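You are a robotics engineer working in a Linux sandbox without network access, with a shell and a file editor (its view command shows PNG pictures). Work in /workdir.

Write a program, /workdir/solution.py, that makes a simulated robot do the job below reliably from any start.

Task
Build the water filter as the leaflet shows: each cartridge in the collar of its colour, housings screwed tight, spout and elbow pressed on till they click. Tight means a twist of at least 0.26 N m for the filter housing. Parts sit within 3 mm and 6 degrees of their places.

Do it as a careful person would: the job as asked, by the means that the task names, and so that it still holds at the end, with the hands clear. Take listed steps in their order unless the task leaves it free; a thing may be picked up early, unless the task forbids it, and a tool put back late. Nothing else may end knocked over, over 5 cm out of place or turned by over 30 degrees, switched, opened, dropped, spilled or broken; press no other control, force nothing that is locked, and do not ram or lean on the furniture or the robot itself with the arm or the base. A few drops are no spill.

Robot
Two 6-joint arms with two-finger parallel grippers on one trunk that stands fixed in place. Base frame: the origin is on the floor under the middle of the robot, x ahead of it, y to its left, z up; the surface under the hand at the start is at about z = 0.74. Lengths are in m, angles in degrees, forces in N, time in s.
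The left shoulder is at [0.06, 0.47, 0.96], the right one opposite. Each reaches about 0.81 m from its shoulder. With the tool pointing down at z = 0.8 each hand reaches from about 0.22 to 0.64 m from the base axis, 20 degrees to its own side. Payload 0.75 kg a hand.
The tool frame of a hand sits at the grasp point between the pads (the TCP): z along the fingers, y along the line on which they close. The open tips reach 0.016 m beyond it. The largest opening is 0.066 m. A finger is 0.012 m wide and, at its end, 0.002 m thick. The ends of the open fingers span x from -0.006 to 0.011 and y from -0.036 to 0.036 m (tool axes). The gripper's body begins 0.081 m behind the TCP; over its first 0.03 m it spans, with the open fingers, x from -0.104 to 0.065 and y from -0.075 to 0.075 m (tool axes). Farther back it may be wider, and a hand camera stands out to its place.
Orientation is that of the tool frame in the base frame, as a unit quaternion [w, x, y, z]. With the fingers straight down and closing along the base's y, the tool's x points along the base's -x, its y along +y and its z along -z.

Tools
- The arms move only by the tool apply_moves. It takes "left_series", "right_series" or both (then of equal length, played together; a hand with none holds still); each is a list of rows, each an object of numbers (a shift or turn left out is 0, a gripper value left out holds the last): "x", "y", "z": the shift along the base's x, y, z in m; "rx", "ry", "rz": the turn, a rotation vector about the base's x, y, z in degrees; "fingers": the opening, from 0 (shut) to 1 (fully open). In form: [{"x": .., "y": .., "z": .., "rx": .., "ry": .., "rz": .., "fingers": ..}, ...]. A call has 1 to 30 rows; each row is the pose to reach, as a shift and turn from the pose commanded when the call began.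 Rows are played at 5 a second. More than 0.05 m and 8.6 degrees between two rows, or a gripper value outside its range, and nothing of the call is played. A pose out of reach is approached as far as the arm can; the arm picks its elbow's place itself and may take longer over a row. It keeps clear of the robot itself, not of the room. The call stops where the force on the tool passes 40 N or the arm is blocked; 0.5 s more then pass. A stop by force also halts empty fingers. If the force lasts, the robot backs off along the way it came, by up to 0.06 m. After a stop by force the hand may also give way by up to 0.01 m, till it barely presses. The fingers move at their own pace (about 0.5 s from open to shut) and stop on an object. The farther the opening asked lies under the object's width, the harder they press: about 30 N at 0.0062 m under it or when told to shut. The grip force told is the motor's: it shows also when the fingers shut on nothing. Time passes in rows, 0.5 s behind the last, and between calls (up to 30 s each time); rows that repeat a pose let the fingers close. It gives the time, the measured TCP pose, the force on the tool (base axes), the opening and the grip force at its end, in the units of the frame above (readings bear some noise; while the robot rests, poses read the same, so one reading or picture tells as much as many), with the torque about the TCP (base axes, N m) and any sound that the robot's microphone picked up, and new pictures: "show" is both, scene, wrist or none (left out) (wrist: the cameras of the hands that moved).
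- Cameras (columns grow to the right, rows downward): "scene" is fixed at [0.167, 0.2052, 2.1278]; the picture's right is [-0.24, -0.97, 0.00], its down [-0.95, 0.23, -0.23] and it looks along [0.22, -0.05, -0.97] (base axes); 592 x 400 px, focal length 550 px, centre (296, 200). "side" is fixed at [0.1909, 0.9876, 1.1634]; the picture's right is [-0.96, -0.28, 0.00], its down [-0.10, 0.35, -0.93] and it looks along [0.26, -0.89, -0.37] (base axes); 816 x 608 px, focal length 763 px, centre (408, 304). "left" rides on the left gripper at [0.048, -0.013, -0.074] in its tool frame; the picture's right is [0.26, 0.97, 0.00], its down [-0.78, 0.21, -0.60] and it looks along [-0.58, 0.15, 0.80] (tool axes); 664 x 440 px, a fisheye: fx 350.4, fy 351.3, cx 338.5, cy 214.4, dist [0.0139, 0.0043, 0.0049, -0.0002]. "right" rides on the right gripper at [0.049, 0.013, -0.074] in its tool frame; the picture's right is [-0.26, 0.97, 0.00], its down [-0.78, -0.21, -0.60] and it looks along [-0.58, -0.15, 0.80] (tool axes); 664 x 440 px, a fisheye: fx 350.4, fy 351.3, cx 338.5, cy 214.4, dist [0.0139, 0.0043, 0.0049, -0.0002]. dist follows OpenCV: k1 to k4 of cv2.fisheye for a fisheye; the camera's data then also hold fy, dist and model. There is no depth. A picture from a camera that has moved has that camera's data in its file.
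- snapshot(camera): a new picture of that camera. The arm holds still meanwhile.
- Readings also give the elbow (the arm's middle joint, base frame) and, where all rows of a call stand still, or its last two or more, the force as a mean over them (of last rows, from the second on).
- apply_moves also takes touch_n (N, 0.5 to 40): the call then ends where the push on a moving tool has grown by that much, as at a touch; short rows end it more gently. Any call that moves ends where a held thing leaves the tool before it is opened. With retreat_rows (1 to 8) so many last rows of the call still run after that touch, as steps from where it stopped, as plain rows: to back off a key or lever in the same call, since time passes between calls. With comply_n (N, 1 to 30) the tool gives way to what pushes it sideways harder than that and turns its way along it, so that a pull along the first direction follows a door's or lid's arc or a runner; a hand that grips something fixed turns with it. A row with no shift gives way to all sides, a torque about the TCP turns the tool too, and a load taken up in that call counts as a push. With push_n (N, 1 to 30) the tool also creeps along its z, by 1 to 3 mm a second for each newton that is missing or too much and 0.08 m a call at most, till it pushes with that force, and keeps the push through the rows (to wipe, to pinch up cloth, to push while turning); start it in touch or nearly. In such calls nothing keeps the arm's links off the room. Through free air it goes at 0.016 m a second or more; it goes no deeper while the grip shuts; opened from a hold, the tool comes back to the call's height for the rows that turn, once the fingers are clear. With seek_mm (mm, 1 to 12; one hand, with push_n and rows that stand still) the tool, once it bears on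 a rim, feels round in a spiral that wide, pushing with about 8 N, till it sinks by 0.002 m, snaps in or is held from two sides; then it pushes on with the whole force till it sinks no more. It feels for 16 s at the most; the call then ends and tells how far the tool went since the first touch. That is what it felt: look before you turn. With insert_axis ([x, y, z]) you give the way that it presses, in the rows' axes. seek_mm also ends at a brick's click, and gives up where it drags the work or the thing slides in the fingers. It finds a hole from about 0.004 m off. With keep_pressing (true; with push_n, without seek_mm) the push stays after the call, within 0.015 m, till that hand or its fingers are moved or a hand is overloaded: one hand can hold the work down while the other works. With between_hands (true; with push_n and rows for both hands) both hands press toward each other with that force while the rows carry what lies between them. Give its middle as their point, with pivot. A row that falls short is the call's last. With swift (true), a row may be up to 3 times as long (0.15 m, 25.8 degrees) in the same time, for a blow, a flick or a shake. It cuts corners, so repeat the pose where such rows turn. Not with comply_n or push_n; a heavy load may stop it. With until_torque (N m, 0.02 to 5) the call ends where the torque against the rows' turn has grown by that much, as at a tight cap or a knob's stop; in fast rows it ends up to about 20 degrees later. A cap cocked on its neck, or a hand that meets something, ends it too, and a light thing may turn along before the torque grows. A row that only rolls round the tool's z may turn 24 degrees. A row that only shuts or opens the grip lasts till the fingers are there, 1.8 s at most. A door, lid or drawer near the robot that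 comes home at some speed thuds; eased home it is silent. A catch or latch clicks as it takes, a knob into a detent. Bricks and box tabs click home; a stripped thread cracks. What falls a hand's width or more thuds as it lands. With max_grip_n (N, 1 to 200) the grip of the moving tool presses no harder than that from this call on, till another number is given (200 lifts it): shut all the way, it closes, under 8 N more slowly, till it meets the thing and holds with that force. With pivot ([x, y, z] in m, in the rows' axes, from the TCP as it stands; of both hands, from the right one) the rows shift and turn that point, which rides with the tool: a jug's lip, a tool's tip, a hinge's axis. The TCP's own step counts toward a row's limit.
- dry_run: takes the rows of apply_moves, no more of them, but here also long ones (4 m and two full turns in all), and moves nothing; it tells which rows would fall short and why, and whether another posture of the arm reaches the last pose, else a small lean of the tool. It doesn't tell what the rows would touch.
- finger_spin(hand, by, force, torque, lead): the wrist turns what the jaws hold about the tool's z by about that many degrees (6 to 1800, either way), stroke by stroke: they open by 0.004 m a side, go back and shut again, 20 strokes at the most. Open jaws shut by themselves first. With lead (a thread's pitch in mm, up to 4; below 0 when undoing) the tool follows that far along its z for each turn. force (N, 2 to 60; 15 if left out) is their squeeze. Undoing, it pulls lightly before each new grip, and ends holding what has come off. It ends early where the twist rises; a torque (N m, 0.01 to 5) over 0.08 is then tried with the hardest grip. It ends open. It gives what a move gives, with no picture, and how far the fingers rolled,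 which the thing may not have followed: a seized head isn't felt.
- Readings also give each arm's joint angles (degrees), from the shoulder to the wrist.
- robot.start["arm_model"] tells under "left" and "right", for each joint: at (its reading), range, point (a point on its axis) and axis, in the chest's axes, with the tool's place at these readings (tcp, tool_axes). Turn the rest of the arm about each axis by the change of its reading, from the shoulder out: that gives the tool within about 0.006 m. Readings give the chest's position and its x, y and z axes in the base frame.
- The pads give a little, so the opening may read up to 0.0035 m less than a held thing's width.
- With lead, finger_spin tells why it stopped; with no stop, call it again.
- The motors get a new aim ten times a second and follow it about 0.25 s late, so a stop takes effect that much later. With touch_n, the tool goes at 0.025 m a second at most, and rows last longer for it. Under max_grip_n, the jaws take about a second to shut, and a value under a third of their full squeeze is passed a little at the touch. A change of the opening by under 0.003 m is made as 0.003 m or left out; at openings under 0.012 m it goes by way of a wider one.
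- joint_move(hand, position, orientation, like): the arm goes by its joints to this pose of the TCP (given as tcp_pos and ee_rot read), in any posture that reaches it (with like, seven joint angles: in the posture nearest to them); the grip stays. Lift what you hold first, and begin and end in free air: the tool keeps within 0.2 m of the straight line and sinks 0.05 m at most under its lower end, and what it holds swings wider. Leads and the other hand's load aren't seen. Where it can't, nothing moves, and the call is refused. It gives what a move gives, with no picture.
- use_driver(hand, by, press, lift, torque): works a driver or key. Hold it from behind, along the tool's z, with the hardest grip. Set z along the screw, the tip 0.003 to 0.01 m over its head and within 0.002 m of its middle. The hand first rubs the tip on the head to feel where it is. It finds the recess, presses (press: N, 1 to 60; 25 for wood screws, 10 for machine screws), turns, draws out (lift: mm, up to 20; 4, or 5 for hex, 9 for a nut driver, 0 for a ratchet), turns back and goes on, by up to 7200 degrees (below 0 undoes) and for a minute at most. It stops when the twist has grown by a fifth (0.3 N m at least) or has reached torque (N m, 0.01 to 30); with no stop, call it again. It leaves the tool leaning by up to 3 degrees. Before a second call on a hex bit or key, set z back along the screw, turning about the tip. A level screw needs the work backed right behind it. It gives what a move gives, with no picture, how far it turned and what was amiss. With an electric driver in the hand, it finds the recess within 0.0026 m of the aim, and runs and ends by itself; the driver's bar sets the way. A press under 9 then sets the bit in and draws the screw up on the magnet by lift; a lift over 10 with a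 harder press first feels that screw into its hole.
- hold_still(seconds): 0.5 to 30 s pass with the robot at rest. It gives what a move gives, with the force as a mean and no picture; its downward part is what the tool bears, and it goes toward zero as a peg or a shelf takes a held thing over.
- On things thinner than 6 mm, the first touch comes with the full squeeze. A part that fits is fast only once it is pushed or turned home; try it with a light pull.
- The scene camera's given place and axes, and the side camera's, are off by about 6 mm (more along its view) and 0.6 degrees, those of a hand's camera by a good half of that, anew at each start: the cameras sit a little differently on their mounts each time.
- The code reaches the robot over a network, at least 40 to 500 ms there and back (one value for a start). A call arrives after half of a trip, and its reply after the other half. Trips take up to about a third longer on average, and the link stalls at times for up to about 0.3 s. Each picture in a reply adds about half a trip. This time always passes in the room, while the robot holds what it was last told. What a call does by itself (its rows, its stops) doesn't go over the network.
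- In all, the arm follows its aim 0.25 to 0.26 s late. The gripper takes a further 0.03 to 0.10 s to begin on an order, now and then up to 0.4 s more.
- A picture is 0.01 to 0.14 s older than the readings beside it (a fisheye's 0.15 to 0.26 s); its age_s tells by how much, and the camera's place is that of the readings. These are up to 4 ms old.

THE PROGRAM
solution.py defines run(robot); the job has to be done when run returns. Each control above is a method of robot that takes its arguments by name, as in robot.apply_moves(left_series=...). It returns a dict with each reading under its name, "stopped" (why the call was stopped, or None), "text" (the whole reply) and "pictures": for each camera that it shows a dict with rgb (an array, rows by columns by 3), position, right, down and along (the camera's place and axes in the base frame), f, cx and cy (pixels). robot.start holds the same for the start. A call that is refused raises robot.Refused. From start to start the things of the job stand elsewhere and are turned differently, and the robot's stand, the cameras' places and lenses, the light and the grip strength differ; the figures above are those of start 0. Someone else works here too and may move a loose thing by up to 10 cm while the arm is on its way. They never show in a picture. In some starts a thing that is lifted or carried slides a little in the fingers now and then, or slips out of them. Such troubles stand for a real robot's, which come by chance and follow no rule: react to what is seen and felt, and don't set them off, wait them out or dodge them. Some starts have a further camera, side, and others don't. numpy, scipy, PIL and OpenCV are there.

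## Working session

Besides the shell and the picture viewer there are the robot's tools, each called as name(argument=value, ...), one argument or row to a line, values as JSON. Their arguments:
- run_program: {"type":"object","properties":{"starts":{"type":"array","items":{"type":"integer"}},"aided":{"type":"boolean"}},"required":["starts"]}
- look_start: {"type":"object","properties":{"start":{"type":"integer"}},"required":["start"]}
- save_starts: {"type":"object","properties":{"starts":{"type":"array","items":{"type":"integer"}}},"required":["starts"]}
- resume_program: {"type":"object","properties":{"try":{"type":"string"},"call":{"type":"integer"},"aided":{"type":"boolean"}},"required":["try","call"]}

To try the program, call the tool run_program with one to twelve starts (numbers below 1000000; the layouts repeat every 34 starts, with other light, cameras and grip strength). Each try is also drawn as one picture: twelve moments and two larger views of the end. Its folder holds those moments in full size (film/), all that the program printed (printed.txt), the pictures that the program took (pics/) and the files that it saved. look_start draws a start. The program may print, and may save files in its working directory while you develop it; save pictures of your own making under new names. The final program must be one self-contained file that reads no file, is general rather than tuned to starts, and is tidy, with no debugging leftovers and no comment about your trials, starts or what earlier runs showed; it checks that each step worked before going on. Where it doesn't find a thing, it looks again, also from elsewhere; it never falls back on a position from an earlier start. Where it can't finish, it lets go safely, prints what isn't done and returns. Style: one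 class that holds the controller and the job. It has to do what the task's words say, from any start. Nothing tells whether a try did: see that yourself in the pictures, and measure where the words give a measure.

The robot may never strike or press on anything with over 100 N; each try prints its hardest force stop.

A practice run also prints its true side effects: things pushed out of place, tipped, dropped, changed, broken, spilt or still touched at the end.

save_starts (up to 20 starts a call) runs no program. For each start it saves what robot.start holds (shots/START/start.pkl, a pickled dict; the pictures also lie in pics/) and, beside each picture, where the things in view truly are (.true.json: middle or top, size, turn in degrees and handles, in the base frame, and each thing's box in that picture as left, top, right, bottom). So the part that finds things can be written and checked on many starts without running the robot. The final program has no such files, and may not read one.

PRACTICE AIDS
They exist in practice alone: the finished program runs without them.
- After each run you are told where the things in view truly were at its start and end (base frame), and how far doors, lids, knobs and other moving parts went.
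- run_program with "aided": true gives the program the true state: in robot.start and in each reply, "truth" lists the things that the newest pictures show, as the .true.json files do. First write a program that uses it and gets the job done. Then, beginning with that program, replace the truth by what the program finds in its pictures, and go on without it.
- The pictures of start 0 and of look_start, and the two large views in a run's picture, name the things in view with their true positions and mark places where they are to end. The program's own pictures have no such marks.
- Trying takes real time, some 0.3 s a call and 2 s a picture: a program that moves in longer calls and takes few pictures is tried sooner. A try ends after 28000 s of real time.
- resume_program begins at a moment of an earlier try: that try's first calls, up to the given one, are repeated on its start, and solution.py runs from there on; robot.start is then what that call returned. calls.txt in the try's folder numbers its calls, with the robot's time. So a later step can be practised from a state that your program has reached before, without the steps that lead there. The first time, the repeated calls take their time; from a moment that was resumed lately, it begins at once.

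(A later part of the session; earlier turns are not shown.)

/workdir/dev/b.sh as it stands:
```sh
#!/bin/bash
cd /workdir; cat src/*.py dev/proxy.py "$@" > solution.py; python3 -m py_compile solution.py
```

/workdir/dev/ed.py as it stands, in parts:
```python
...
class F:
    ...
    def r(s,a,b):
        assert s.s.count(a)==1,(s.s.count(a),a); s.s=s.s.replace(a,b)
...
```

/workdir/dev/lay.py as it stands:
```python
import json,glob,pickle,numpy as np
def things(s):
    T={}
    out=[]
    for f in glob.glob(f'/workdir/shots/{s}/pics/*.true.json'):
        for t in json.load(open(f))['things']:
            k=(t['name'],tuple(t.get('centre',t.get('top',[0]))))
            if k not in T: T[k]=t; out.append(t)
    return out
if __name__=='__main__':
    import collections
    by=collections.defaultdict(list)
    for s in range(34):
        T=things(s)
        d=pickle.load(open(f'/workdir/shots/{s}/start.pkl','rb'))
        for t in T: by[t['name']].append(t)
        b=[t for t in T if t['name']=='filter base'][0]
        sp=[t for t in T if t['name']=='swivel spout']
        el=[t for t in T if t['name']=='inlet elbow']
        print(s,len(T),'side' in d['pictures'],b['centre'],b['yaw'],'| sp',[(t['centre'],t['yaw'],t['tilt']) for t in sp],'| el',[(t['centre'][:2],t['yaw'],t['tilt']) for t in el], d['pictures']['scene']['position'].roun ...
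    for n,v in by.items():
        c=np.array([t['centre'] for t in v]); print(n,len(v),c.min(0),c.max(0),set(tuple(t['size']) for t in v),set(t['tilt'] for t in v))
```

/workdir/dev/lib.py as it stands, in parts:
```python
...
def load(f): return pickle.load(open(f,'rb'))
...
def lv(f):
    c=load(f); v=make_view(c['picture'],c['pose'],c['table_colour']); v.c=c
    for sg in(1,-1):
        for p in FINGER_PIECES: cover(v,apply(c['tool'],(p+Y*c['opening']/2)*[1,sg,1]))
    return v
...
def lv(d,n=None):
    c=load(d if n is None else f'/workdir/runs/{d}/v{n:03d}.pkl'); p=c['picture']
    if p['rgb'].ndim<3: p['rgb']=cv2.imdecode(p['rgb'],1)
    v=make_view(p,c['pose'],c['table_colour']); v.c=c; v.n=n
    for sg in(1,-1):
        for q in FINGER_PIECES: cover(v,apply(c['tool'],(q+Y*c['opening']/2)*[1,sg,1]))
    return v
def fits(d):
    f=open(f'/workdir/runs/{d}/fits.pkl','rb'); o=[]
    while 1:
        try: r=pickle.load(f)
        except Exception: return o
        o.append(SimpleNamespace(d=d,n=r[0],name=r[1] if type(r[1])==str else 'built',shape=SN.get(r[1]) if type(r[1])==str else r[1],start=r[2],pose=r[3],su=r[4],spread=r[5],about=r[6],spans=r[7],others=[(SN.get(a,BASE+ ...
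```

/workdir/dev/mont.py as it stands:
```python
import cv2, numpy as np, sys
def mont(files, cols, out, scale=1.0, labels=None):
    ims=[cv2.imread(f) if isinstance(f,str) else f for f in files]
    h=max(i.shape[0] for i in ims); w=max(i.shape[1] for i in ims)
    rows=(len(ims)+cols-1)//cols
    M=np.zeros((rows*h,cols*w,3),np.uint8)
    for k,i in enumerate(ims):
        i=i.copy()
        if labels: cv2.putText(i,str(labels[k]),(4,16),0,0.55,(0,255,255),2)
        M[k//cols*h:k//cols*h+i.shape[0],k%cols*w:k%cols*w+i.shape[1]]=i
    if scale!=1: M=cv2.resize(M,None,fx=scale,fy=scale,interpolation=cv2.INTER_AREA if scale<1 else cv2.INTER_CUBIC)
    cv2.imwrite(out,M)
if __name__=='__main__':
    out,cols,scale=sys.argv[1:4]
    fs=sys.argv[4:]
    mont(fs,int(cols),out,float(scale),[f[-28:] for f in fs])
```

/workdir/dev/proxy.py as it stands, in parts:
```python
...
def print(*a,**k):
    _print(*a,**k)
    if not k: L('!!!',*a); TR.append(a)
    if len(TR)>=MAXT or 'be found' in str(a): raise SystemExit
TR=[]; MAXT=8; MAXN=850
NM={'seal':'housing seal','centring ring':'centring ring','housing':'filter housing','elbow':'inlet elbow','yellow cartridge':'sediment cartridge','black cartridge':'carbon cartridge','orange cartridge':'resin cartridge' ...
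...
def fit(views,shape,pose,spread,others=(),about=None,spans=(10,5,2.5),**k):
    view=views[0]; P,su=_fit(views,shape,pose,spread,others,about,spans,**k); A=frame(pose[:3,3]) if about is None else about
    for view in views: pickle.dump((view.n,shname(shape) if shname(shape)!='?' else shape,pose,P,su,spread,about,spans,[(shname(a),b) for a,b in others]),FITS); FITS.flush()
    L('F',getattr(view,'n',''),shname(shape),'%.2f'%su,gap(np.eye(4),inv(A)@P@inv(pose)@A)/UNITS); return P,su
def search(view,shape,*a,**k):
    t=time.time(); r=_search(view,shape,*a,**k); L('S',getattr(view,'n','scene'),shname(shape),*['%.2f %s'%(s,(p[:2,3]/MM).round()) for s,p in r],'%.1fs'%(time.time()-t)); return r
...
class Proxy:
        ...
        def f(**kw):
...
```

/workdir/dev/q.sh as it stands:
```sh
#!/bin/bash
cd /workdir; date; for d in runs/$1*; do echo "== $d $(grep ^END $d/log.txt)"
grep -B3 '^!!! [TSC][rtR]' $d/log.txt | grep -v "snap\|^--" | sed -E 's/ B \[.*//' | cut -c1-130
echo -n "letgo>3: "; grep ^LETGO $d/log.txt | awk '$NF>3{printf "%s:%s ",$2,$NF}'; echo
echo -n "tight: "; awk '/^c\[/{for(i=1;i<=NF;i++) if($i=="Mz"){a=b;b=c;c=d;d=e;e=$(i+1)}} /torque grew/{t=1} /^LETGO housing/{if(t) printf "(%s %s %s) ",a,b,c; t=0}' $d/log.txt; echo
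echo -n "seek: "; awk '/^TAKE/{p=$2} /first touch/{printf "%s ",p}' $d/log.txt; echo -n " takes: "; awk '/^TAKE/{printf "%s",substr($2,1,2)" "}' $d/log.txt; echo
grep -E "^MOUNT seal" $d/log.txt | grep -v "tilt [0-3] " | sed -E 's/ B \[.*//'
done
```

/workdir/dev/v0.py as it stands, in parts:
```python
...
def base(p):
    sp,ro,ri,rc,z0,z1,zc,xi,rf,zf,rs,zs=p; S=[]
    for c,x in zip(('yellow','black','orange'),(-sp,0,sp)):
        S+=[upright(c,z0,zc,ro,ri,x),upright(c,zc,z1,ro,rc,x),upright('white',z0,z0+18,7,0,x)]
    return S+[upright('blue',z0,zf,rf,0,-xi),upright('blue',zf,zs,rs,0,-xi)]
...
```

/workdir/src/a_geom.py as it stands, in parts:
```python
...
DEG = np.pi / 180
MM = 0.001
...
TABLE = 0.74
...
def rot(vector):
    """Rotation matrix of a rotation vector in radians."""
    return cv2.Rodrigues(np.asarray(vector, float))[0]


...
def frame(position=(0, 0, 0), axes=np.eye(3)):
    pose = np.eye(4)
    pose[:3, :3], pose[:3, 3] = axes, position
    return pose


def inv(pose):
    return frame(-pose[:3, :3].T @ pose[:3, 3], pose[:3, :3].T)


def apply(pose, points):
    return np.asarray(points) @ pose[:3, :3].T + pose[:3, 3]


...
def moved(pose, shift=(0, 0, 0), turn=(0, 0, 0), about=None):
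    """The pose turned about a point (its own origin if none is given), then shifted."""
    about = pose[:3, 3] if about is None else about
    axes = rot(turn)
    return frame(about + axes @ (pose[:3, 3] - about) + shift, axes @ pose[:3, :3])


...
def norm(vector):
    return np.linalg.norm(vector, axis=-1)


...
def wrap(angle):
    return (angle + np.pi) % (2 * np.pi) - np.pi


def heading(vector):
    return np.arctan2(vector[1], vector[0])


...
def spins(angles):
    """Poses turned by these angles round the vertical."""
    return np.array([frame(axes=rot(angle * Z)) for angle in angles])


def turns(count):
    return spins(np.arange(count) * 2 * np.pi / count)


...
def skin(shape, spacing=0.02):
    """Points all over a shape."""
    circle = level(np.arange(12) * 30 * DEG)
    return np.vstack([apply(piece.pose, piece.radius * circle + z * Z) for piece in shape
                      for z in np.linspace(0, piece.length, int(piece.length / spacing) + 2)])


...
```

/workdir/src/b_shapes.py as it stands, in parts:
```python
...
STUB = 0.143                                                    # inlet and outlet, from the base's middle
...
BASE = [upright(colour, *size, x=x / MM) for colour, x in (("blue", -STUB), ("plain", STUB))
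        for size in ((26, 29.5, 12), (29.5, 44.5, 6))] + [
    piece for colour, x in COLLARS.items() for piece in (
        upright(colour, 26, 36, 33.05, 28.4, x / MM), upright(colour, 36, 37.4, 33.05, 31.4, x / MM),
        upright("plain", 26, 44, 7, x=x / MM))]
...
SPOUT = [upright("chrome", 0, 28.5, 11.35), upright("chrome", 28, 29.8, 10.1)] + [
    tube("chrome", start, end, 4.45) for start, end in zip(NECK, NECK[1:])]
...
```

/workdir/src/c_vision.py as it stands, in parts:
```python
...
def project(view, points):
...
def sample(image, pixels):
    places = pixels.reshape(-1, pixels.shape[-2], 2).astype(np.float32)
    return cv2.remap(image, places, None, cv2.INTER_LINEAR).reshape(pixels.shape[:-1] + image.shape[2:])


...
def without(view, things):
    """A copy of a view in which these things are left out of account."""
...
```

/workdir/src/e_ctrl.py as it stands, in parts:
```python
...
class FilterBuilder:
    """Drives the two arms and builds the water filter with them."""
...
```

```bash
cd /workdir/dev && cat ed.py && cat > e1.py <<'EOF'
from ed import *
with F('e') as f:
    f.r('''        pose = frame([*self.base[:2, 3], TABLE], rot(heading(self.base[:3, 0]) * Z))
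        pose, support = fit([view], built, pose, [1.5, 1.5, 1, 0.2, 0.2, 0.4], screens)
        if support < 0.5 and sample(view.open, project(view, apply(pose, skin(BASE)))).mean() > 0.3:
            (score, pose), = search(view, BASE, turns(90), np.append(self.base[:2, 3], TABLE), 0.11)
            pose, support = fit([view], built, pose, [4, 4, 1, 0.2, 0.2, 3], screens)
            support *= score > 0.3 and support > 0.65
''','''        spot, rest = np.append(self.base[:2, 3], TABLE), spins([heading(self.base[:3, 0])])[0]
        pose, support = fit([view], built, moved(rest, spot), [1.5, 1.5, 1, 0.2, 0.2, 0.4], screens)
        for shape, rests, reach in (built, rest @ spins(np.arange(-6, 7, 2) * DEG), 0.02), (BASE, turns(90), 0.11):
            if support < (0.7 if shape is built else 0.6):
                (score, start), = search(without(view, screens), shape, rests, spot, reach)
                found, share = fit([view], built, start, [4, 4, 1, 0.2, 0.2, 3], screens)
                if score > 0.25 and share > max(support + 0.1, 0.6):
                    pose, support = found, share
''')
EOF
python3 e1.py; sed -i 's/MAXN=850/MAXN=1100/' proxy.py; ./b.sh
```

```text
import re
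class F:
    def __init__(s,n):
        import glob; s.p=glob.glob(f'/workdir/src/{n}_*.py')[0] if '/' not in n else '/workdir/'+n; s.s=open(s.p).read()
    def __enter__(s): return s
    def __exit__(s,e,*a):
        if e is None: open(s.p,'w').write(s.s)
    def r(s,a,b):
        assert s.s.count(a)==1,(s.s.count(a),a); s.s=s.s.replace(a,b)
    def fn(s,name,new):
        m=re.search(r'^( *)def %s\('%name,s.s,re.M); ind=m.group(1)
        e=re.compile(r'\n+(?= {0,%d}\S)'%len(ind)).search(s.s,m.end()); end=e.start() if e else len(s.s.rstrip('\n'))
        new=new.strip('\n')
        s.s=s.s[:m.start()]+new+s.s[end:] if new else s.s[:m.start()].rstrip('\n')+s.s[end:]
```

run_program(
  starts=[21,9,19,24],
  aided=true,
)

```text
start 21: the program ran to its end; ended at 2177 s after 996 calls; force stops 0; side effects: none; picture: runs/048_start21/film.png
truly, at the start (base frame, m): filter base middle [0.459, 0.109, 0.763], turned -91.0 degrees; housing seal middle [0.555, 0.236, 0.743], turned 82.0 degrees; sediment cartridge middle [0.49, 0.351, 0.795], turned 122.0 degrees; centring ring middle [0.34, 0.047, 0.746], turned -83.0 degrees; housing seal middle [0.322, 0.221, 0.743], turned -104.0 degrees; carbon cartridge middle [0.629, 0.232, 0.795], turned -24.0 degrees; centring ring middle [0.315, -0.103, 0.746], turned 119.0 degrees; housing seal middle [0.328, 0.122, 0.743], turned 169.0 degrees; resin cartridge middle [0.581, 0.335, 0.795], turned -97.0 degrees; centring ring middle [0.275, 0.023, 0.746], turned 90.0 degrees; filter housing middle [0.563, 0.094, 0.798], turned 110.0 degrees; filter housing middle [0.382, -0.214, 0.798], turned -5.0 degrees; filter housing middle [0.575, -0.188, 0.798], turned 90.0 degrees; inlet elbow middle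 [0.272, 0.291, 0.755], turned -130.0 degrees; swivel spout middle [0.639, -0.153, 0.749], turned -85.0 degrees; spout holder middle [0.448, -0.118, 0.751], turned -90.0 degrees
truly, at the end (base frame, m): filter base middle [0.458, 0.11, 0.763], turned -90.0 degrees; housing seal middle [0.457, 0.11, 0.769], turned 84.0 degrees; sediment cartridge middle [0.459, 0.192, 0.821], turned 78.0 degrees; centring ring middle [0.459, 0.11, 0.872], turned -99.0 degrees; housing seal middle [0.458, 0.192, 0.769], turned -139.0 degrees; carbon cartridge middle [0.459, 0.11, 0.821], turned 95.0 degrees; centring ring middle [0.458, 0.028, 0.872], turned -155.0 degrees; housing seal middle [0.458, 0.028, 0.769], turned 166.0 degrees; resin cartridge middle [0.458, 0.028, 0.821], turned 84.0 degrees; centring ring middle [0.458, 0.192, 0.872], turned 1.0 degrees; filter housing middle [0.459, 0.192, 0.83], turned 160.0 degrees; filter housing middle [0.458, 0.028, 0.83], turned 106.0 degrees; filter housing middle [0.458, 0.11, 0.83], turned 126.0 degrees; inlet elbow middle [0.466, 0.253, 0.785], turned -89.0 degrees; swivel spout middle [0.432, -0.032, 0.848], turned -92.0 degrees; tall thumb nut middle [0.328, 0.567, 0.775], turned -90.0 degrees
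Trying again: the fingers didn't close on the spout.
Trying again: the spout isn't in its place.
Trying again: the fingers didn't close on the spout.
Trying again: the spout isn't where it was.
Trying again: the spout isn't in the fingers.
Trying again: the spout isn't in the fingers.
The water filter is built.

start 9: the program ran to its end; ended at 1334 s after 590 calls; force stops 0; side effects: none; picture: runs/048_start9/film.png
truly, at the start (base frame, m): filter base middle [0.464, 0.166, 0.763], turned -92.0 degrees; housing seal middle [0.615, 0.472, 0.743], turned 65.0 degrees; sediment cartridge middle [0.568, 0.377, 0.795], turned -44.0 degrees; centring ring middle [0.284, 0.014, 0.746], turned -164.0 degrees; housing seal middle [0.405, 0.479, 0.743], turned 5.0 degrees; carbon cartridge middle [0.569, 0.233, 0.795], turned -20.0 degrees; centring ring middle [0.368, 0.015, 0.746], turned 8.0 degrees; housing seal middle [0.444, 0.391, 0.743], turned 99.0 degrees; resin cartridge middle [0.365, 0.261, 0.795], turned 129.0 degrees; centring ring middle [0.358, -0.054, 0.746], turned -89.0 degrees; filter housing middle [0.59, 0.109, 0.798], turned -40.0 degrees; filter housing middle [0.604, 0.017, 0.798], turned 90.0 degrees; filter housing middle [0.337, -0.153, 0.798], turned -148.0 degrees; inlet elbow middle [0.347, 0.337, 0.755], turned -127.0 degrees; swivel spout middle [0.581, -0.13, 0.749], turned 76.0 degrees; knurled clamp nut middle [0.393, -0.235, 0.753], turned -90.0 degrees
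truly, at the end (base frame, m): filter base middle [0.462, 0.167, 0.763], turned -92.0 degrees; housing seal middle [0.461, 0.167, 0.769], turned -10.0 degrees; sediment cartridge middle [0.465, 0.248, 0.821], turned -106.0 degrees; centring ring middle [0.465, 0.248, 0.872], turned 134.0 degrees; housing seal middle [0.459, 0.086, 0.769], turned -129.0 degrees; carbon cartridge middle [0.462, 0.167, 0.821], turned 21.0 degrees; centring ring middle [0.462, 0.167, 0.872], turned 37.0 degrees; housing seal middle [0.464, 0.249, 0.769], turned 23.0 degrees; resin cartridge middle [0.459, 0.085, 0.821], turned -127.0 degrees; centring ring middle [0.459, 0.085, 0.872], turned -106.0 degrees; filter housing middle [0.465, 0.249, 0.83], turned -21.0 degrees; filter housing middle [0.46, 0.085, 0.83], turned 63.0 degrees; filter housing middle [0.462, 0.167, 0.83], turned -37.0 degrees; inlet elbow middle [0.474, 0.31, 0.785], turned -89.0 degrees; swivel spout middle [0.433, 0.025, 0.848], turned -92.0 degrees; tall thumb nut middle [0.328, 0.617, 0.775], turned -90.0 degrees
Trying again: the spout isn't in the fingers.
The water filter is built.

start 19: the program ran to its end; ended at 1428 s after 709 calls; force stops 0; side effects: none; picture: runs/048_start19/film.png
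truly, at the start (base frame, m): filter base middle [0.458, 0.116, 0.763], turned -91.0 degrees; housing seal middle [0.611, 0.419, 0.743], turned 134.0 degrees; sediment cartridge middle [0.562, 0.153, 0.795], turned 157.0 degrees; centring ring middle [0.353, 0.314, 0.746], turned 157.0 degrees; housing seal middle [0.494, 0.366, 0.743], turned 111.0 degrees; carbon cartridge middle [0.561, 0.271, 0.795], turned -127.0 degrees; centring ring middle [0.321, -0.005, 0.746], turned -70.0 degrees; housing seal middle [0.323, 0.179, 0.743], turned -17.0 degrees; resin cartridge middle [0.361, 0.398, 0.795], turned 12.0 degrees; centring ring middle [0.326, -0.16, 0.746], turned -78.0 degrees; filter housing middle [0.315, 0.08, 0.798], turned 15.0 degrees; filter housing middle [0.597, -0.029, 0.798], turned -49.0 degrees; filter housing middle [0.621, -0.22, 0.798], turned 172.0 degrees; inlet elbow middle [0.284, 0.253, 0.755], turned -171.0 degrees; swivel spout middle [0.395, -0.133, 0.753], turned -99.0 degrees; knurled clamp nut middle [0.393, -0.285, 0.753], turned -90.0 degrees
truly, at the end (base frame, m): filter base middle [0.453, 0.117, 0.763], turned -93.0 degrees; housing seal middle [0.453, 0.117, 0.769], turned 115.0 degrees; sediment cartridge middle [0.457, 0.198, 0.821], turned -177.0 degrees; centring ring middle [0.457, 0.199, 0.872], turned 138.0 degrees; housing seal middle [0.449, 0.036, 0.769], turned -145.0 degrees; carbon cartridge middle [0.453, 0.117, 0.821], turned -82.0 degrees; centring ring middle [0.45, 0.036, 0.872], turned -165.0 degrees; housing seal middle [0.457, 0.199, 0.769], turned -27.0 degrees; resin cartridge middle [0.45, 0.036, 0.821], turned 125.0 degrees; centring ring middle [0.453, 0.116, 0.872], turned -36.0 degrees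; filter housing middle [0.453, 0.117, 0.83], turned -16.0 degrees; filter housing middle [0.449, 0.035, 0.83], turned -1.0 degrees; filter housing middle [0.457, 0.199, 0.83], turned -50.0 degrees; inlet elbow middle [0.468, 0.26, 0.785], turned -93.0 degrees; swivel spout middle [0.421, -0.024, 0.848], turned -93.0 degrees; tall thumb nut middle [0.328, 0.567, 0.775], turned -90.0 degrees
Trying again: the fingers didn't close on the seal.
Trying again: the spout isn't in the fingers.
The water filter is built.

start 24: the program ran to its end; ended at 1194 s after 628 calls; force stops 0; side effects: none; picture: runs/048_start24/film.png
truly, at the start (base frame, m): filter base middle [0.409, 0.13, 0.763], turned -92.0 degrees; housing seal middle [0.272, 0.391, 0.743], turned 141.0 degrees; sediment cartridge middle [0.457, 0.381, 0.795], turned -157.0 degrees; centring ring middle [0.253, 0.047, 0.746], turned -108.0 degrees; housing seal middle [0.311, 0.245, 0.743], turned 96.0 degrees; carbon cartridge middle [0.529, 0.293, 0.795], turned 87.0 degrees; centring ring middle [0.464, -0.22, 0.746], turned -172.0 degrees; housing seal middle [0.282, 0.161, 0.743], turned 22.0 degrees; resin cartridge middle [0.37, 0.361, 0.795], turned -86.0 degrees; centring ring middle [0.333, -0.189, 0.746], turned -118.0 degrees; filter housing middle [0.526, 0.147, 0.798], turned -86.0 degrees; filter housing middle [0.545, 0.035, 0.798], turned 34.0 degrees; filter housing middle [0.572, -0.086, 0.798], turned -104.0 degrees; inlet elbow middle [0.558, 0.427, 0.755], turned 131.0 degrees; swivel spout middle [0.328, -0.201, 0.749], turned 31.0 degrees; spout holder middle [0.398, -0.118, 0.751], turned -90.0 degrees
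truly, at the end (base frame, m): filter base middle [0.409, 0.13, 0.763], turned -92.0 degrees; housing seal middle [0.408, 0.13, 0.769], turned 124.0 degrees; sediment cartridge middle [0.411, 0.212, 0.821], turned 111.0 degrees; centring ring middle [0.411, 0.212, 0.872], turned 71.0 degrees; housing seal middle [0.41, 0.212, 0.769], turned 65.0 degrees; carbon cartridge middle [0.409, 0.131, 0.821], turned 71.0 degrees; centring ring middle [0.407, 0.048, 0.872], turned 21.0 degrees; housing seal middle [0.406, 0.048, 0.769], turned 50.0 degrees; resin cartridge middle [0.407, 0.048, 0.821], turned -28.0 degrees; centring ring middle [0.409, 0.13, 0.872], turned -102.0 degrees; filter housing middle [0.409, 0.13, 0.83], turned 24.0 degrees; filter housing middle [0.411, 0.212, 0.83], turned -4.0 degrees; filter housing middle [0.407, 0.048, 0.83], turned -71.0 degrees; inlet elbow middle [0.42, 0.273, 0.785], turned -90.0 degrees; swivel spout middle [0.38, -0.012, 0.848], turned -93.0 degrees; tall thumb nut middle [0.278, 0.567, 0.775], turned -90.0 degrees
The water filter is built.
```

```bash
cd /workdir && cp -r src old/src_2306 && dev/q.sh 048
```

```text
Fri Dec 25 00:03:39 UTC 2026
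== runs/048_start19 END real 2267
c[65] l 1 200 t208 2.5s [349.9 207.3 762.9] F [-1. 1. 0.] Mz 0.01 w23.9/0
c[66] l 5 t210 1.6s [343.1 216.8 812.4] F [6. -5. -3.] Mz 0.03 w23.9/0
LETGO seal 2
!!! Trying again: the fingers didn't close on the seal.
TOOK w9.1 true [105.1 -60.7] foot -8 yaw -4 tilt 90 err [1.7 0.1 0.5]
LAY [587.7 220.3 752.8]
c[235] l 29 t483 3.3s [339.2 -128.3 919.9] F [4. -6. 1.] Mz -0.01 w0.0/26 ** stopped in row 7 (left hand): the held thing left the
!!! Trying again: the spout isn't in the fingers.
letgo>3: 
tight: (-0.59 0.64 1.09) (0.19 -0.42 0.72) (0.17 -0.3 0.78) 
seek: spout elbow  takes: se se se se bl ye or ce ce sp ce ho ho ho ho ho ho ho sp sp sp el el el 
== runs/048_start21 END real 3203
c[684] l 1 200 t1403 0.9s [440.5 3. 930.1] F [-3. 2. -1.] Mz 0.12 w34.0/0
c[685] l 5 t1405 1.7s [442.1 20.5 979.1] F [0. -1. -6.] Mz -0.04 w34.0/0
LETGO spout 2
!!! Trying again: the fingers didn't close on the spout.
F 789 spout 0.46 [-0.4 0.6 -0.7 -3.6 -1.7 -5.2]
F 789 spout 0.46 [-0.5 1.6 -0.9 0.3 0.2 -13.6]
MOUNT spout False [4.4 12.1 33.5 4.5 -1.1 0.4] true [-60.2 -47.6] foot -17 yaw 89 tilt 108 err [63.3 29. 108.3]
!!! Trying again: the spout isn't in its place.
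c[799] l 1 200 t1694 1.0s [440.4 4.6 936.2] F [-6. 7. -1.] Mz -0.04 w34.0/0
c[800] l 5 t1696 1.5s [435. 29. 977.9] F [8. -9. 0.] Mz 0.12 w34.0/0
LETGO spout 2
!!! Trying again: the fingers didn't close on the spout.
c[808] l 6 t1736 2.0s [352. 52.7 804.9] F [2. -0. 5.] Mz 0.0 w66.0/0
F 809 spout 0.43 [0.5 0.6 0. 0. -0.7 -2.6]
!!! Trying again: the spout isn't where it was.
c[881] r 1 200 t1936 3.0s [458.7 -34.1 899.6] F [-3. -4. 2.] Mz -0.01 w5.3/30
TOOK w5.3 true [29. 2.] foot 28 yaw 94 tilt 4 err [-3.8 -1.6 0.4]
c[882] r 16 t1938 4.4s [457.7 -30.1 903. ] F [-11. -11. -2.] Mz -0.07 w0.0/24 ** stopped in row 4 (right hand): the held thing lef
!!! Trying again: the spout isn't in the fingers.
c[891] r 1 200 t1962 2.5s [458.6 -36.8 897.6] F [-11. -13. 0.] Mz 0.06 w7.9/31
TOOK w7.9 true [29. 2.] foot 28 yaw 94 tilt 3 err [-4. -1.6 0.5]
c[892] r 16 t1964 7.3s [461.4 -31.2 901.5] F [6. 7. 1.] Mz -0.1 w0.0/24 ** stopped in row 6 (right hand): the held thing left the 
!!! Trying again: the spout isn't in the fingers.
letgo>3: 
tight: (-0.41 0.64 1.19) (-0.66 0.69 1.03) (0.11 -0.7 0.9) 
seek: centring spout spout spout elbow  takes: se se se ho sp or ye bl ce ce ce ho ho ho ho ho ho sp sp sp sp sp sp sp sp sp sp sp sp sp sp sp sp sp sp sp el el el 
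MOUNT seal True [-2.8 -1.6 6.6 -0.4 12.8 44.8] true [-2. -0.6] foot 23 yaw 258 tilt 14 err [-0.3 -0.7 0.5]
== runs/048_start24 END real 2024
letgo>3: yellow:5 
tight: (0.13 -0.38 0.88) (-0.44 0.6 0.9) (0.12 -0.47 0.77) 
seek: spout elbow  takes: se se se ye or bl ce ce ce ce ho ho ho ho ho ho sp sp sp sp sp el el el 
== runs/048_start9 END real 2044
TOOK w10.5 true [151.8 126.4] foot -7 yaw 143 tilt 93 err [-3.7 1.3 1.5]
LAY [354.5 97.9 752.8]
c[433] r 21 t930 4.4s [452.6 -109.3 939.6] F [-3. -3. -1.] Mz -0.03 w0.0/26 ** stopped in row 10 (right hand): the held thing left
!!! Trying again: the spout isn't in the fingers.
letgo>3: 
tight: (0.04 -0.14 0.73) (0.18 -0.27 0.92) (0.11 -0.43 0.89) 
seek: black spout elbow  takes: se se se ye or bl ce ce ce ho ho ho ho ho ho sp sp sp sp sp el el 
MOUNT seal True [0.2 -0.7 2. -8.3 4.3 0.4] true [-1. -0.9] foot 24 yaw 116 tilt 10 err [1.4 0.6 -3. ]
MOUNT seal True [-1.9 -2.3 5.6 -0.1 1.2 -74.9] true [-1. -1.] foot 25 yaw 81 tilt 12 err [-0.9 -1.2 0.6]
```

```bash
cd /workdir && cat dev/s.sh dev/d.sh; awk '/^c\[/{n=$1} /^(TAKE|TOOK|HOLD|MOUNT|YAW|LAY|FOUND|!!!)/{print n,$0} /\*\*/{print}' runs/048_start21/log.txt | sed -E 's/ B \[.*//' | awk '{split($1,a,/[][]/); if(a[2]>=560 && a[2]<930) print}' | cut -c1-170
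```

```text
#!/bin/bash
# summary of a run number
cd /workdir; date; for d in runs/$1*; do echo "== $d"; grep -E "^(${2:-TAKE|MOUNT|!!!|LAY|END})|\*\*" $d/log.txt | sed -E 's/ B \[.*//; s/ slot [-0-9.]+//; s/^(TAKE.*z[0-9]+).*/\1/; s/centring //; s/ cartridge//' | cut -c1-${3:-170}; done
#!/bin/bash
# descents: d.sh run from to
awk "/^c\[$2\]/,/^c\[$3\]/" /workdir/runs/$1/log.txt | grep -E "^(c\[[0-9]+\] [lr]|go|HOLD)" | sed -E 's/ t[0-9]+ [0-9.]+s//; s/ Mz [^ ]+ w[^ ]+//; s/ B \[.*//; s/HOLD [a-z]+ /H /' | awk '/^go/{printf "%s | ",last; p=1; next} /^H/{print ""; printf "%s\n   ",$0; p=0; next} {last=$0; if(p) {sub(/^c\[[0-9]+\] . /,""); printf "%s | ",$0}} END{print ""}'
c[576] l 30 0.35 t1181 16.5s [457.6 28. 889.3] F [1. 1. 0.] Mz -0.7 w54.5/31 ** stopped in row 17 (left hand): the torque grew by the amount asked; the commanded pose is 
c[580] MOUNT housing True [-0.6 -0.4 0.1 -0. 0.1 -152.5] true [0. 0.4] foot 32 yaw 197 tilt 0 err [-0.5 -0.8 0.6]
c[582] TAKE spout right slot 0.143 tilt 39 z21 [35. 68. -35. -46. 33. 75.]
c[590] TOOK w22.4 true [108. 115.4] foot 0 yaw 267 tilt 90 err [2.7 -0.6 1.3]
c[592] HOLD spout tilt 0.8 true [-11.3 19.3] foot 59 yaw 212 tilt 2 err [2.2 -0.4 -1.5]
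c[605] r 3 6 4 [0, 0, -1] t1256 26.9s [460.4 -42.5 794.7] F [-9. -4. 1.] Mz -0.15 w22.4/31 ** the right tool went since the first touch: [-0.0016, -0.0012, -0.0119] stopp
c[606] HOLD spout tilt 3.5 true [-18.4 21.2] foot 32 yaw 211 tilt 4 err [2.9 -0.9 -0.1]
c[606] YAW spout 210.0 False true [-18.4 21.2] foot 32 yaw 211 tilt 4 err [2.9 -0.9 -0.1]
c[611] MOUNT spout True [-0.5 0. 0.2 2. -0. -150.6] true [-16.4 25.2] foot 28 yaw 212 tilt 3 err [1.9 -4.3 -0. ]
c[611] YAW spout 209.4 False true [-16.4 25.2] foot 28 yaw 212 tilt 3 err [1.9 -4.3 -0. ]
c[611] TAKE spout right slot 0.143 tilt 24 z153 [43. 58. -56. 14. 69. 15.]
c[622] TOOK w8.6 true [-16.4 25.2] foot 28 yaw 209 tilt 3 err [1.9 -4.3 -0. ]
c[627] MOUNT spout True [-0.2 -0.5 -0.4 0.6 2. 101.4] true [27.9 8. ] foot 28 yaw 103 tilt 3 err [-1.9 -2.2 -1.2]
c[627] YAW spout 101.4 False true [27.9 8. ] foot 28 yaw 103 tilt 3 err [-1.9 -2.2 -1.2]
c[627] TAKE spout right slot 0.143 tilt 14 z122 [44. 62. -61. 12. 82. -58.]
c[633] TOOK w8.3 true [27.9 9. ] foot 28 yaw 103 tilt 3 err [-1.9 -3.2 -1.2]
c[638] MOUNT spout True [-0.6 -0.5 0.6 3.3 1.1 -0.3] true [0.5 -28.5] foot 28 yaw 1 tilt 3 err [0.2 -1. -1. ]
c[638] YAW spout -0.3 False true [0.5 -28.5] foot 28 yaw 1 tilt 3 err [0.2 -1. -1. ]
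c[638] TAKE spout right slot 0.143 tilt -47 z21 [33. 77. -59. 48. 79. 70.]
c[651] TOOK w22.1 true [-0.5 -27.5] foot 28 yaw 1 tilt 3 err [1.2 -2. -1. ]
c[653] YAW spout -0.8 False true [-2.7 -16.6] foot 67 yaw 1 tilt 3 err [0.4 -1.2 -1. ]
c[666] MOUNT spout True [-1. -0.1 -0.9 2.3 -2.3 -58. ] true [-71.1 -50.8] foot -8 yaw 62 tilt 109 err [45.3 36.5 77.7]
c[666] YAW spout -58.1 False true [-71.1 -50.8] foot -8 yaw 62 tilt 109 err [45.3 36.5 77.7]
c[666] TAKE spout left slot 0.143 tilt 20 z153 [-46. 53. -49. -15. 71. 16.]
c[685] !!! Trying again: the fingers didn't close on the spout.
c[687] MOUNT spout False [-1.8 1.3 -1.2 2.3 -2.3 -58. ] true [-71.1 -50.8] foot -8 yaw 62 tilt 109 err [44.5 37.9 77.4]
c[691] FOUND spout [501.1 61.7 759.9] [-1. 0.2 -0.1] true [-71.1 -50.8] foot -8 yaw 62 tilt 109 err [-13.6 10.2 -14.8]
c[691] TAKE spout left slot 0.143 tilt 7 z151 [-55. 52. -12. 2. 43. 44.]
c[696] TOOK w10.6 true [-70.1 -52.7] foot -8 yaw 66 tilt 109 err [-15.3 11.2 -15.4]
c[696] LAY [265.4 137.9 752.8]
c[698] HOLD spout tilt 92.1 true [-85. -171.] foot -12 yaw -88 tilt 93 err [-1.2 6.7 3.7]
c[705] MOUNT spout False [-165.8 -194.9 -16.8 -130.5 -0.2 -123.8] true [-82.8 -180. ] foot -7 yaw 189 tilt 93 err [-5.2 9.8 0.1]
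c[709] FOUND spout [294. 136.1 750.3] [0.1 -1. -0. ] true [-82.8 -180. ] foot -7 yaw 189 tilt 93 err [-0.8 -0.3 -0.2]
c[709] TAKE spout right slot 0.143 tilt 45 z21 [59. 66. -29. 63. 33. -86.]
c[718] TOOK w22.1 true [-83.9 -179. ] foot -8 yaw 147 tilt 92 err [2. 1.2 1.3]
c[721] HOLD spout tilt 1.6 true [-12.4 25.3] foot 51 yaw 217 tilt 2 err [2.3 -0.3 0.8]
c[728] r 3 6 4 [0, 0, -1] t1556 14.7s [462.1 -44.9 794.5] F [-5. -2. 1.] Mz -0.08 w22.1/31 ** the right tool went since the first touch: [-0.0003, -0.0001, -0.012] stoppe
c[729] HOLD spout tilt 1.0 true [-14.4 21.2] foot 31 yaw 217 tilt 1 err [2.7 -0.4 1.4]
c[729] YAW spout 210.4 False true [-14.4 21.2] foot 31 yaw 217 tilt 1 err [2.7 -0.4 1.4]
c[734] MOUNT spout True [1.4 0.6 -0. 2.6 1.3 -144.6] true [-19.4 23.2] foot 28 yaw 217 tilt 3 err [4.5 -4.6 0. ]
c[734] YAW spout 215.3 False true [-19.4 23.2] foot 28 yaw 217 tilt 3 err [4.5 -4.6 0. ]
c[734] TAKE spout right slot 0.143 tilt 24 z153 [43. 58. -57. 15. 71. 9.]
c[740] TOOK w8.9 true [-18.4 23.2] foot 28 yaw 215 tilt 4 err [3.5 -4.6 0. ]
c[745] MOUNT spout True [0.3 -0.5 0.2 0.9 2.1 96.9] true [27.9 5. ] foot 28 yaw 98 tilt 3 err [-0.8 -1.3 -0.7]
c[745] YAW spout 96.9 False true [27.9 5. ] foot 28 yaw 98 tilt 3 err [-0.8 -1.3 -0.7]
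c[745] TAKE spout right slot 0.143 tilt 16 z153 [41. 53. -48. 14. 77. -58.]
c[755] TOOK w8.6 true [27.9 6. ] foot 28 yaw 97 tilt 3 err [-0.8 -2.3 -0.7]
c[760] MOUNT spout True [0.1 0.1 0.4 3.9 0.9 -1. ] true [-0.5 -29.5] foot 28 yaw 0 tilt 4 err [1.4 -0.1 -1.5]
c[760] YAW spout -1.0 False true [-0.5 -29.5] foot 28 yaw 0 tilt 4 err [1.4 -0.1 -1.5]
c[760] TAKE spout right slot 0.143 tilt -46 z21 [33. 76. -57. 48. 78. 69.]
c[774] TOOK w22.1 true [-0.5 -27.5] foot 29 yaw 0 tilt 3 err [1.4 -2.1 -1.5]
c[776] YAW spout -0.2 False true [-2.7 -17.6] foot 75 yaw 1 tilt 3 err [0.5 -1.6 -1.1]
c[789] MOUNT spout False [4.4 12.1 33.5 4.5 -1.1 0.4] true [-60.2 -47.6] foot -17 yaw 89 tilt 108 err [63.3 29. 108.3]
c[789] !!! Trying again: the spout isn't in its place.
c[791] MOUNT spout True [-0.1 -0.4 0.4 2.5 -2.5 -58. ] true [-60.2 -47.6] foot -17 yaw 89 tilt 108 err [34.8 32.9 75.9]
c[791] FOUND spout [457.2 -25.2 770.6] [-0. 0.1 1. ] true [-60.2 -47.6] foot -17 yaw 89 tilt 108 err [34.8 32.9 75.9]
c[791] YAW spout -58.1 False true [-60.2 -47.6] foot -17 yaw 89 tilt 108 err [34.8 32.9 75.9]
c[791] TAKE spout left slot 0.143 tilt 30 z153 [-45. 45. -32. -20. 53. 21.]
c[800] !!! Trying again: the fingers didn't close on the spout.
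c[802] MOUNT spout False [0.2 -0.8 0.5 2.5 -2.5 -58. ] true [-60.2 -47.6] foot -17 yaw 89 tilt 108 err [35.1 32.5 76. ]
c[806] FOUND spout [479.8 159.1 751.9] [-0.8 -0.6 -0.1] true [-60.2 -47.6] foot -17 yaw 89 tilt 108 err [-62.1 16.5 -19.4]
c[806] TAKE spout left slot 0.143 tilt -28 z147 [-58. 51. -5. 36. 22. 114.]
c[809] !!! Trying again: the spout isn't where it was.
c[811] MOUNT spout False [-185. 22.6 -17.4 93.4 -66.3 97.6] true [-60.2 -47.6] foot -17 yaw 89 tilt 108 err [-62.7 17.1 -19.3]
c[815] FOUND spout [428.5 -52.8 764.2] [-0.5 0.9 -0.1] true [-60.2 -47.6] foot -17 yaw 89 tilt 108 err [5.7 0.2 -16.2]
c[815] TAKE spout left slot 0.143 tilt -20 z151 [-57. 51. -7. 28. 39. 76.]
c[822] TOOK w8.3 true [-52. -58.4] foot -17 yaw 80 tilt 107 err [-1.6 11.9 -16.3]
c[822] LAY [314.6 137.9 752.8]
c[825] HOLD spout tilt 93.2 true [-85.3 -156. ] foot 5 yaw 235 tilt 101 err [-3. -14.4 -17.5]
c[832] MOUNT spout False [-166.2 -145.9 -16.8 -0. 93. 0.1] true [-88.1 -163.1] foot -7 yaw 175 tilt 93 err [-0.2 -7.2 0.1]
c[836] FOUND spout [329.8 136.1 752. ] [-0.1 -1. -0.1] true [-88.1 -163.1] foot -7 yaw 175 tilt 93 err [-1.3 0.3 -1.3]
c[836] TAKE spout right slot 0.143 tilt 46 z21 [59. 65. -25. 69. 20. -85.]
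c[845] TOOK w22.4 true [-89.2 -162.1] foot -7 yaw 175 tilt 93 err [0.6 2.1 -2.2]
c[848] HOLD spout tilt 3.9 true [-10.4 26.3] foot 57 yaw 213 tilt 2 err [-3.1 -5. -2. ]
c[851] r 3 6 4 [0, 0, -1] t1876 25.2s [462.1 -43.3 792.2] F [-2. -1. 0.] Mz 0.02 w22.4/31 ** the right tool went since the first touch: [-0.0003, 0.001, -0.004] stopped i
c[852] HOLD spout tilt 2.2 true [-14.4 22.2] foot 31 yaw 214 tilt 1 err [-0.1 -2.1 -1. ]
c[852] YAW spout 210.4 False true [-14.4 22.2] foot 31 yaw 214 tilt 1 err [-0.1 -2.1 -1. ]
c[857] MOUNT spout True [0.1 -1.1 0. 1.7 -4.9 -145.8] true [-17.4 24.2] foot 28 yaw 215 tilt 3 err [0.6 -0.8 -1.8]
c[857] YAW spout 214.2 False true [-17.4 24.2] foot 28 yaw 215 tilt 3 err [0.6 -0.8 -1.8]
c[857] TAKE spout right slot 0.143 tilt 40 z153 [36. 63. -60. 38. 73. 5.]
c[865] TOOK w8.3 true [-16.4 25.2] foot 28 yaw 210 tilt 4 err [-0.4 -1.8 -2.8]
c[870] MOUNT spout True [0.1 -0.1 0.6 0.4 0.2 91.5] true [29. 2.] foot 28 yaw 93 tilt 4 err [-3.8 -1.6 0.4]
c[870] YAW spout 91.5 False true [29. 2.] foot 28 yaw 93 tilt 4 err [-3.8 -1.6 0.4]
c[870] TAKE spout right slot 0.143 tilt 12 z122 [45. 60. -58. 9. 79. -47.]
c[881] TOOK w5.3 true [29. 2.] foot 28 yaw 94 tilt 4 err [-3.8 -1.6 0.4]
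c[882] r 16 t1938 4.4s [457.7 -30.1 903. ] F [-11. -11. -2.] Mz -0.07 w0.0/24 ** stopped in row 4 (right hand): the held thing left the tool; the commanded pose is now th
c[882] !!! Trying again: the spout isn't in the fingers.
c[884] MOUNT spout True [-0.1 0.1 0.7 0.6 -0. 92. ] true [29. 2.] foot 28 yaw 93 tilt 4 err [-4. -1.6 0.5]
c[884] FOUND spout [458.2 -25. 771. ] [-0. -0. 1.] true [29. 2.] foot 28 yaw 93 tilt 4 err [-4. -1.6 0.5]
c[884] YAW spout 92.0 False true [29. 2.] foot 28 yaw 93 tilt 4 err [-4. -1.6 0.5]
c[884] TAKE spout right slot 0.143 tilt 12 z122 [45. 60. -57. 9. 78. -48.]
c[891] TOOK w7.9 true [29. 2.] foot 28 yaw 94 tilt 3 err [-4. -1.6 0.5]
c[892] r 16 t1964 7.3s [461.4 -31.2 901.5] F [6. 7. 1.] Mz -0.1 w0.0/24 ** stopped in row 6 (right hand): the held thing left the tool; the commanded pose is now the meas
c[892] !!! Trying again: the spout isn't in the fingers.
c[894] MOUNT spout True [0.4 -0.1 0.2 0.5 -1.2 97. ] true [29. 3.] foot 28 yaw 97 tilt 4 err [-4.7 -1.6 0.4]
c[894] FOUND spout [457.9 -25.2 770.5] [-0. 0. 1.] true [29. 3.] foot 28 yaw 97 tilt 4 err [-4.7 -1.6 0.4]
c[894] YAW spout 97.1 False true [29. 3.] foot 28 yaw 97 tilt 4 err [-4.7 -1.6 0.4]
c[894] TAKE spout right slot 0.143 tilt 12 z122 [46. 61. -59. 8. 80. -52.]
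c[908] TOOK w5.6 true [28. 4.] foot 28 yaw 98 tilt 3 err [-3.7 -2.6 0.4]
c[913] MOUNT spout True [-0.1 0.3 0.8 3.7 -0.2 1. ] true [-0.5 -28.5] foot 28 yaw 1 tilt 4 err [0.6 -0.7 -1. ]
c[913] YAW spout 1.0 False true [-0.5 -28.5] foot 28 yaw 1 tilt 4 err [0.6 -0.7 -1. ]
c[913] TAKE spout right slot 0.143 tilt 16 z122 [53. 61. -58. -14. 80. 69.]
c[919] TOOK w8.3 true [-2.5 -28.6] foot 28 yaw -4 tilt 3 err [2.6 -0.7 -1. ]
c[921] YAW spout -4.0 False true [-2.6 -23.6] foot 33 yaw -5 tilt 1 err [0.6 -1.4 -0.9]
c[921] YAW spout -4.0 False true [-2.6 -23.6] foot 33 yaw -5 tilt 1 err [0.6 -1.4 -0.9]
c[923] YAW spout -1.3 False true [-0.6 -23.5] foot 32 yaw -1 tilt 1 err [0.2 -1.3 -0.4]
c[928] r 2 t2031 4.7s [460.2 -39.4 897.3] F [5. 4. 26.] Mz 0.18 w8.3/31 ** heard: snap
```

```bash
cd /workdir && awk "/^c\[646\]/,/^c\[666\]/" runs/048_start21/log.txt | cut -c1-260; grep -n "^652\|^ *652" runs/048_start21/calls.txt | cut -c1-600
```

```text
c[646] r 3 t1340 1.5s [462.9 -43.4 792.3] F [6. 2. 1.] Mz 0.16 w34.0/0
c[647] r 1 t1341 1.0s [462.5 -43.4 791.4] F [7. 3. 0.] Mz 0.11 w34.0/0
c[648] r 1 t1342 0.8s [462.2 -43.1 791.2] F [0. 0. 0.] Mz 0.11 w34.0/0
c[649] r 1 t1343 0.9s [461. -42.3 791. ] F [8. 4. -1.] Mz 0.17 w34.0/0
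c[650] r 3 t1344 1.3s [462.1 -43.1 793.6] F [-4. -3. 3.] Mz 0.11 w34.0/0
go 9 [0.4 -0.2 0.3 -0. -0.2 0. ]
c[651] r 1 200 t1346 2.9s [461.7 -43.4 793.5] F [-5. -5. 2.] Mz 0.06 w22.1/30
TOOK w22.1 true [-0.5 -27.5] foot 28 yaw 1 tilt 3 err [1.2 -2. -1. ] B [0.458, 0.109] -91.0
c[652] r 3 t1347 4.7s [474.3 -40.1 831.3] F [-5. -2. -3.] Mz 0.01 w22.1/31
c[653] snap right 1.9s
F 653 spout 0.99 [1.5 -1. 1.9 -0.4 1. -0.7]
YAW spout -0.8 False true [-2.7 -16.6] foot 67 yaw 1 tilt 3 err [0.4 -1.2 -1. ] B [0.459, 0.109] -91.0
c[654] r 2 t1349 1.5s [474.7 -40.2 833. ] F [12. 7. -5.] Mz -0.07 w22.1/31
c[655] r 2 t1350 1.7s [474.7 -41. 832. ] F [11. 7. -3.] Mz -0.11 w22.1/31
c[656] r 2 t1352 1.8s [476.1 -41.3 832. ] F [4. 2. -0.] Mz 0.11 w22.1/31
c[657] r 2 t1353 1.5s [471.1 -44.8 822.5] F [-12. -8. 1.] Mz -0.09 w22.1/32
c[658] r 2 t1354 1.9s [471.9 -45.2 819.5] F [-16. -11. 2.] Mz -0.05 w22.1/31
c[659] r 2 t1356 1.7s [472.2 -46.5 813.2] F [-9. -6. 2.] Mz 0.07 w22.1/31
c[660] r 2 t1357 2.4s [470.6 -48. 808.7] F [8. 4. 3.] Mz 0.08 w22.1/31
c[661] r 2 t1358 3.9s [470.6 -48.1 808.7] F [3. 1. 8.] Mz 0.07 w22.1/31
c[662] r 2 t1359 2.9s [473.4 -47.7 821.9] F [20. 12. -5.] Mz 0.02 w22.1/31
c[663] r 1 200 t1362 4.0s [472.4 -48.1 822.8] F [-14. -9. 1.] Mz 0.0 w34.0/0
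c[664] r 5 t1363 2.1s [495.9 -77.6 855.6] F [-13. -6. 0.] Mz -0.03 w34.0/0
LETGO spout 2
c[665] r 17 t1368 3.0s [431.7 -33.4 994.7] F [12. 13. 4.] Mz 0.15 w66.0/0
c[666] snap right 2.0s
652:652 1347.3 s apply_moves
```

```bash
cd /workdir && python3 -c "
import pickle,glob
s=pickle.load(open(sorted(glob.glob('shots/*/start.pkl'))[0],'rb'))
for h in ('left','right'):
    m=s['arm_model'][h]
    print([ (j['at'],j['range']) for j in (m['joints'] if 'joints' in m else m)])
"; grep -n "JOINT_RANGE\|STRETCH" src/*.py | cut -c1-160; cd dev; python3 -c "
from lib import *
s=load(sorted(glob.glob('../shots/*/start.pkl'))[0])
class R: start=s
j=FilterBuilder(R)
for a in j.arms: print(a.read/DEG, s[a.hand+'_joint angles'] if a.hand+'_joint angles' in s else [k for k in s])
"
```

```text
src/d_arm.py:7:STRETCH = 0.597                                         # the farthest that a wrist is taken from its shoulder
src/d_arm.py:14:JOINT_RANGE = DEG * np.array([[-100, -60, -84, -150, 14, -165], [100, 78, 65, 150, 118, 165]])
src/d_arm.py:54:    return (norm(wrist_of(arm, poses)) <= STRETCH) & ((joints > JOINT_RANGE[0]) & (joints < JOINT_RANGE[1])).all(-1)
src/d_arm.py:61:        path.append(np.clip(path[-1] + wrap(backward(arm, pose) - path[-1]), *JOINT_RANGE))
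src/d_arm.py:102:    excess = norm(wrist[:2]) - np.sqrt(STRETCH ** 2 - wrist[2] ** 2)
[-52.4   30.52 -24.13   0.07  85.01 -52.18] [52.4, 19.3, 0.0, 77.1, 0.0, 85.0, 52.1]
[ 50.44  19.68 -16.65  -0.06  88.11  50.1 ] [50.4, 8.5, 0.0, 84.6, 0.0, 88.1, 50.1]Traceback (most recent call last):
  File "<string>", line 6, in <module>
    print([ (j['at'],j['range']) for j in (m['joints'] if 'joints' in m else m)])
             ~^^^^^^
TypeError: string indices must be integers, not 'str'
```

```bash
cd /workdir && python3 -c "
import pickle,glob
s=pickle.load(open(sorted(glob.glob('shots/*/start.pkl'))[0],'rb'))
m=s['arm_model']['right']
print(str(m)[:1500])
"; grep -h "out of reach" runs/04[0-8]*/log.txt | cut -c1-250 | head
```

```text
{'at': [50.39, 8.45, 0.0, 84.59, 0.01, 88.11, 50.09], 'range': [[-175.0, 175.0], [-104.0, 70.0], [0.0, 0.0], [2.0, 178.0], [-175.0, 175.0], [-105.0, 126.0], [-175.0, 175.0]], 'point': [[0.06, -0.47, -0.048], [0.06, -0.47, 0.0], [0.06, -0.47, 0.0], [0.1257, -0.3907, 0.288], [0.253, -0.2368, 0.2774], [0.3167, -0.1599, 0.2721], [0.3153, -0.1615, 0.1674]], 'axis': [[0.0, 0.0, 1.0], [-0.7704, 0.6376, 0.0], [0.0, 0.0, 0.0], [-0.7704, 0.6376, 0.0], [0.6367, 0.7693, -0.053], [-0.7704, 0.6376, 0.0002], [-0.013, -0.0154, -0.9998]], 'slides': [False, False, False, False, False, False, False], 'tcp': [0.3141, -0.1629, 0.0724], 'tool_axes': [[-0.9999, -0.0044, 0.0123], [-0.0046, 0.9999, -0.0153], [-0.0122, -0.0154, -0.9998]]}
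c[339] r 1 200 t653 3.8s [405.7 -24.5 884.6] F [1. 0. 0.] Mz 0.01 w66.0/0 ** right hand out of reach, approached as far as the arm can: row 1 (row 1: the arm is stretched; short by 0.0 m and 3.0 degrees)
c[549] l 1 200 t1098 4.7s [426.1 -52.7 795.7] F [-4. 6. 1.] Mz -0.08 w34.0/0 ** left hand out of reach, approached as far as the arm can: row 1 (row 1: the arm can't take that pose from this posture; short by 0.0 m and 5.0 degrees)
```

```bash
cd /workdir/dev && cat > t48.py <<'EOF'
from lib import *
out=[]
for run in sorted(glob.glob('/workdir/runs/04[678]_*')):
    run=run.split('/')[-1]; FF=[f for f in fits(run) if f.name=='spout' and len(f.spread)==6 and f.spread[5]==10]
    for n in sorted({f.n for f in FF}):
        fs=[f for f in FF if f.n==n]; f=max(fs,key=lambda f:f.su); v=lv(run,n)
        T={t['name']:t for t in v.c['truth']}
        if 'swivel spout' not in T or 'filter base' not in T: continue
        t,B=T['swivel spout'],T['filter base']
        if not 2<=t['tilt']<=5: continue
        W=frame([*B['centre'][:2],.74],rot(B['yaw']*DEG*Z)); loc=apply(inv(W),t['centre'])
        base=f.about.copy(); base[:3,:3]=rot(heading(v.c['base'][:3,0])*Z); base=base@frame([-STUB,0,-.03])
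        mid=(skin(SPOUT).min(0)+skin(SPOUT).max(0))/2
        row=[]
        for lean,sp in ((0,2),(3.3,2),(3.3,1)):
            P,su=fit([v],SPOUT,f.start@frame(axes=rot(lean*DEG*X)),[.8,.8,1,sp,sp,10],f.others,f.about)
            e=(apply(inv(base)@P,mid)-loc)/MM
            row+=[su,norm(e[:2]),wrap(heading((inv(base)@P)[:3,0])-(t['yaw']-B['yaw'])*DEG)/DEG,np.arcsin(P[2,1])/DEG,np.arcsin(P[2,0])/DEG]
        out.append(row)
out=np.array(out); print(len(out)); print(out.mean(0).reshape(3,-1)); print(out.std(0).reshape(3,-1)); print(abs(out).max(0).reshape(3,-1))
EOF
time python3 t48.py
```

```text
27
[[ 0.92  2.3  -0.29  2.32 -0.18]
 [ 0.91  1.46  0.07  3.63 -0.12]
 [ 0.92  1.5  -0.07  3.47 -0.12]]
[[0.1  1.7  1.54 1.59 0.81]
 [0.1  0.73 1.93 0.78 0.85]
 [0.11 0.77 1.78 0.71 0.77]]
[[1.1  6.38 4.64 4.43 2.24]
 [1.05 3.69 4.69 4.74 2.01]
 [1.11 3.68 5.24 4.56 1.56]]
real	0m6.786s
user	0m12.962s
sys	0m0.119s
```

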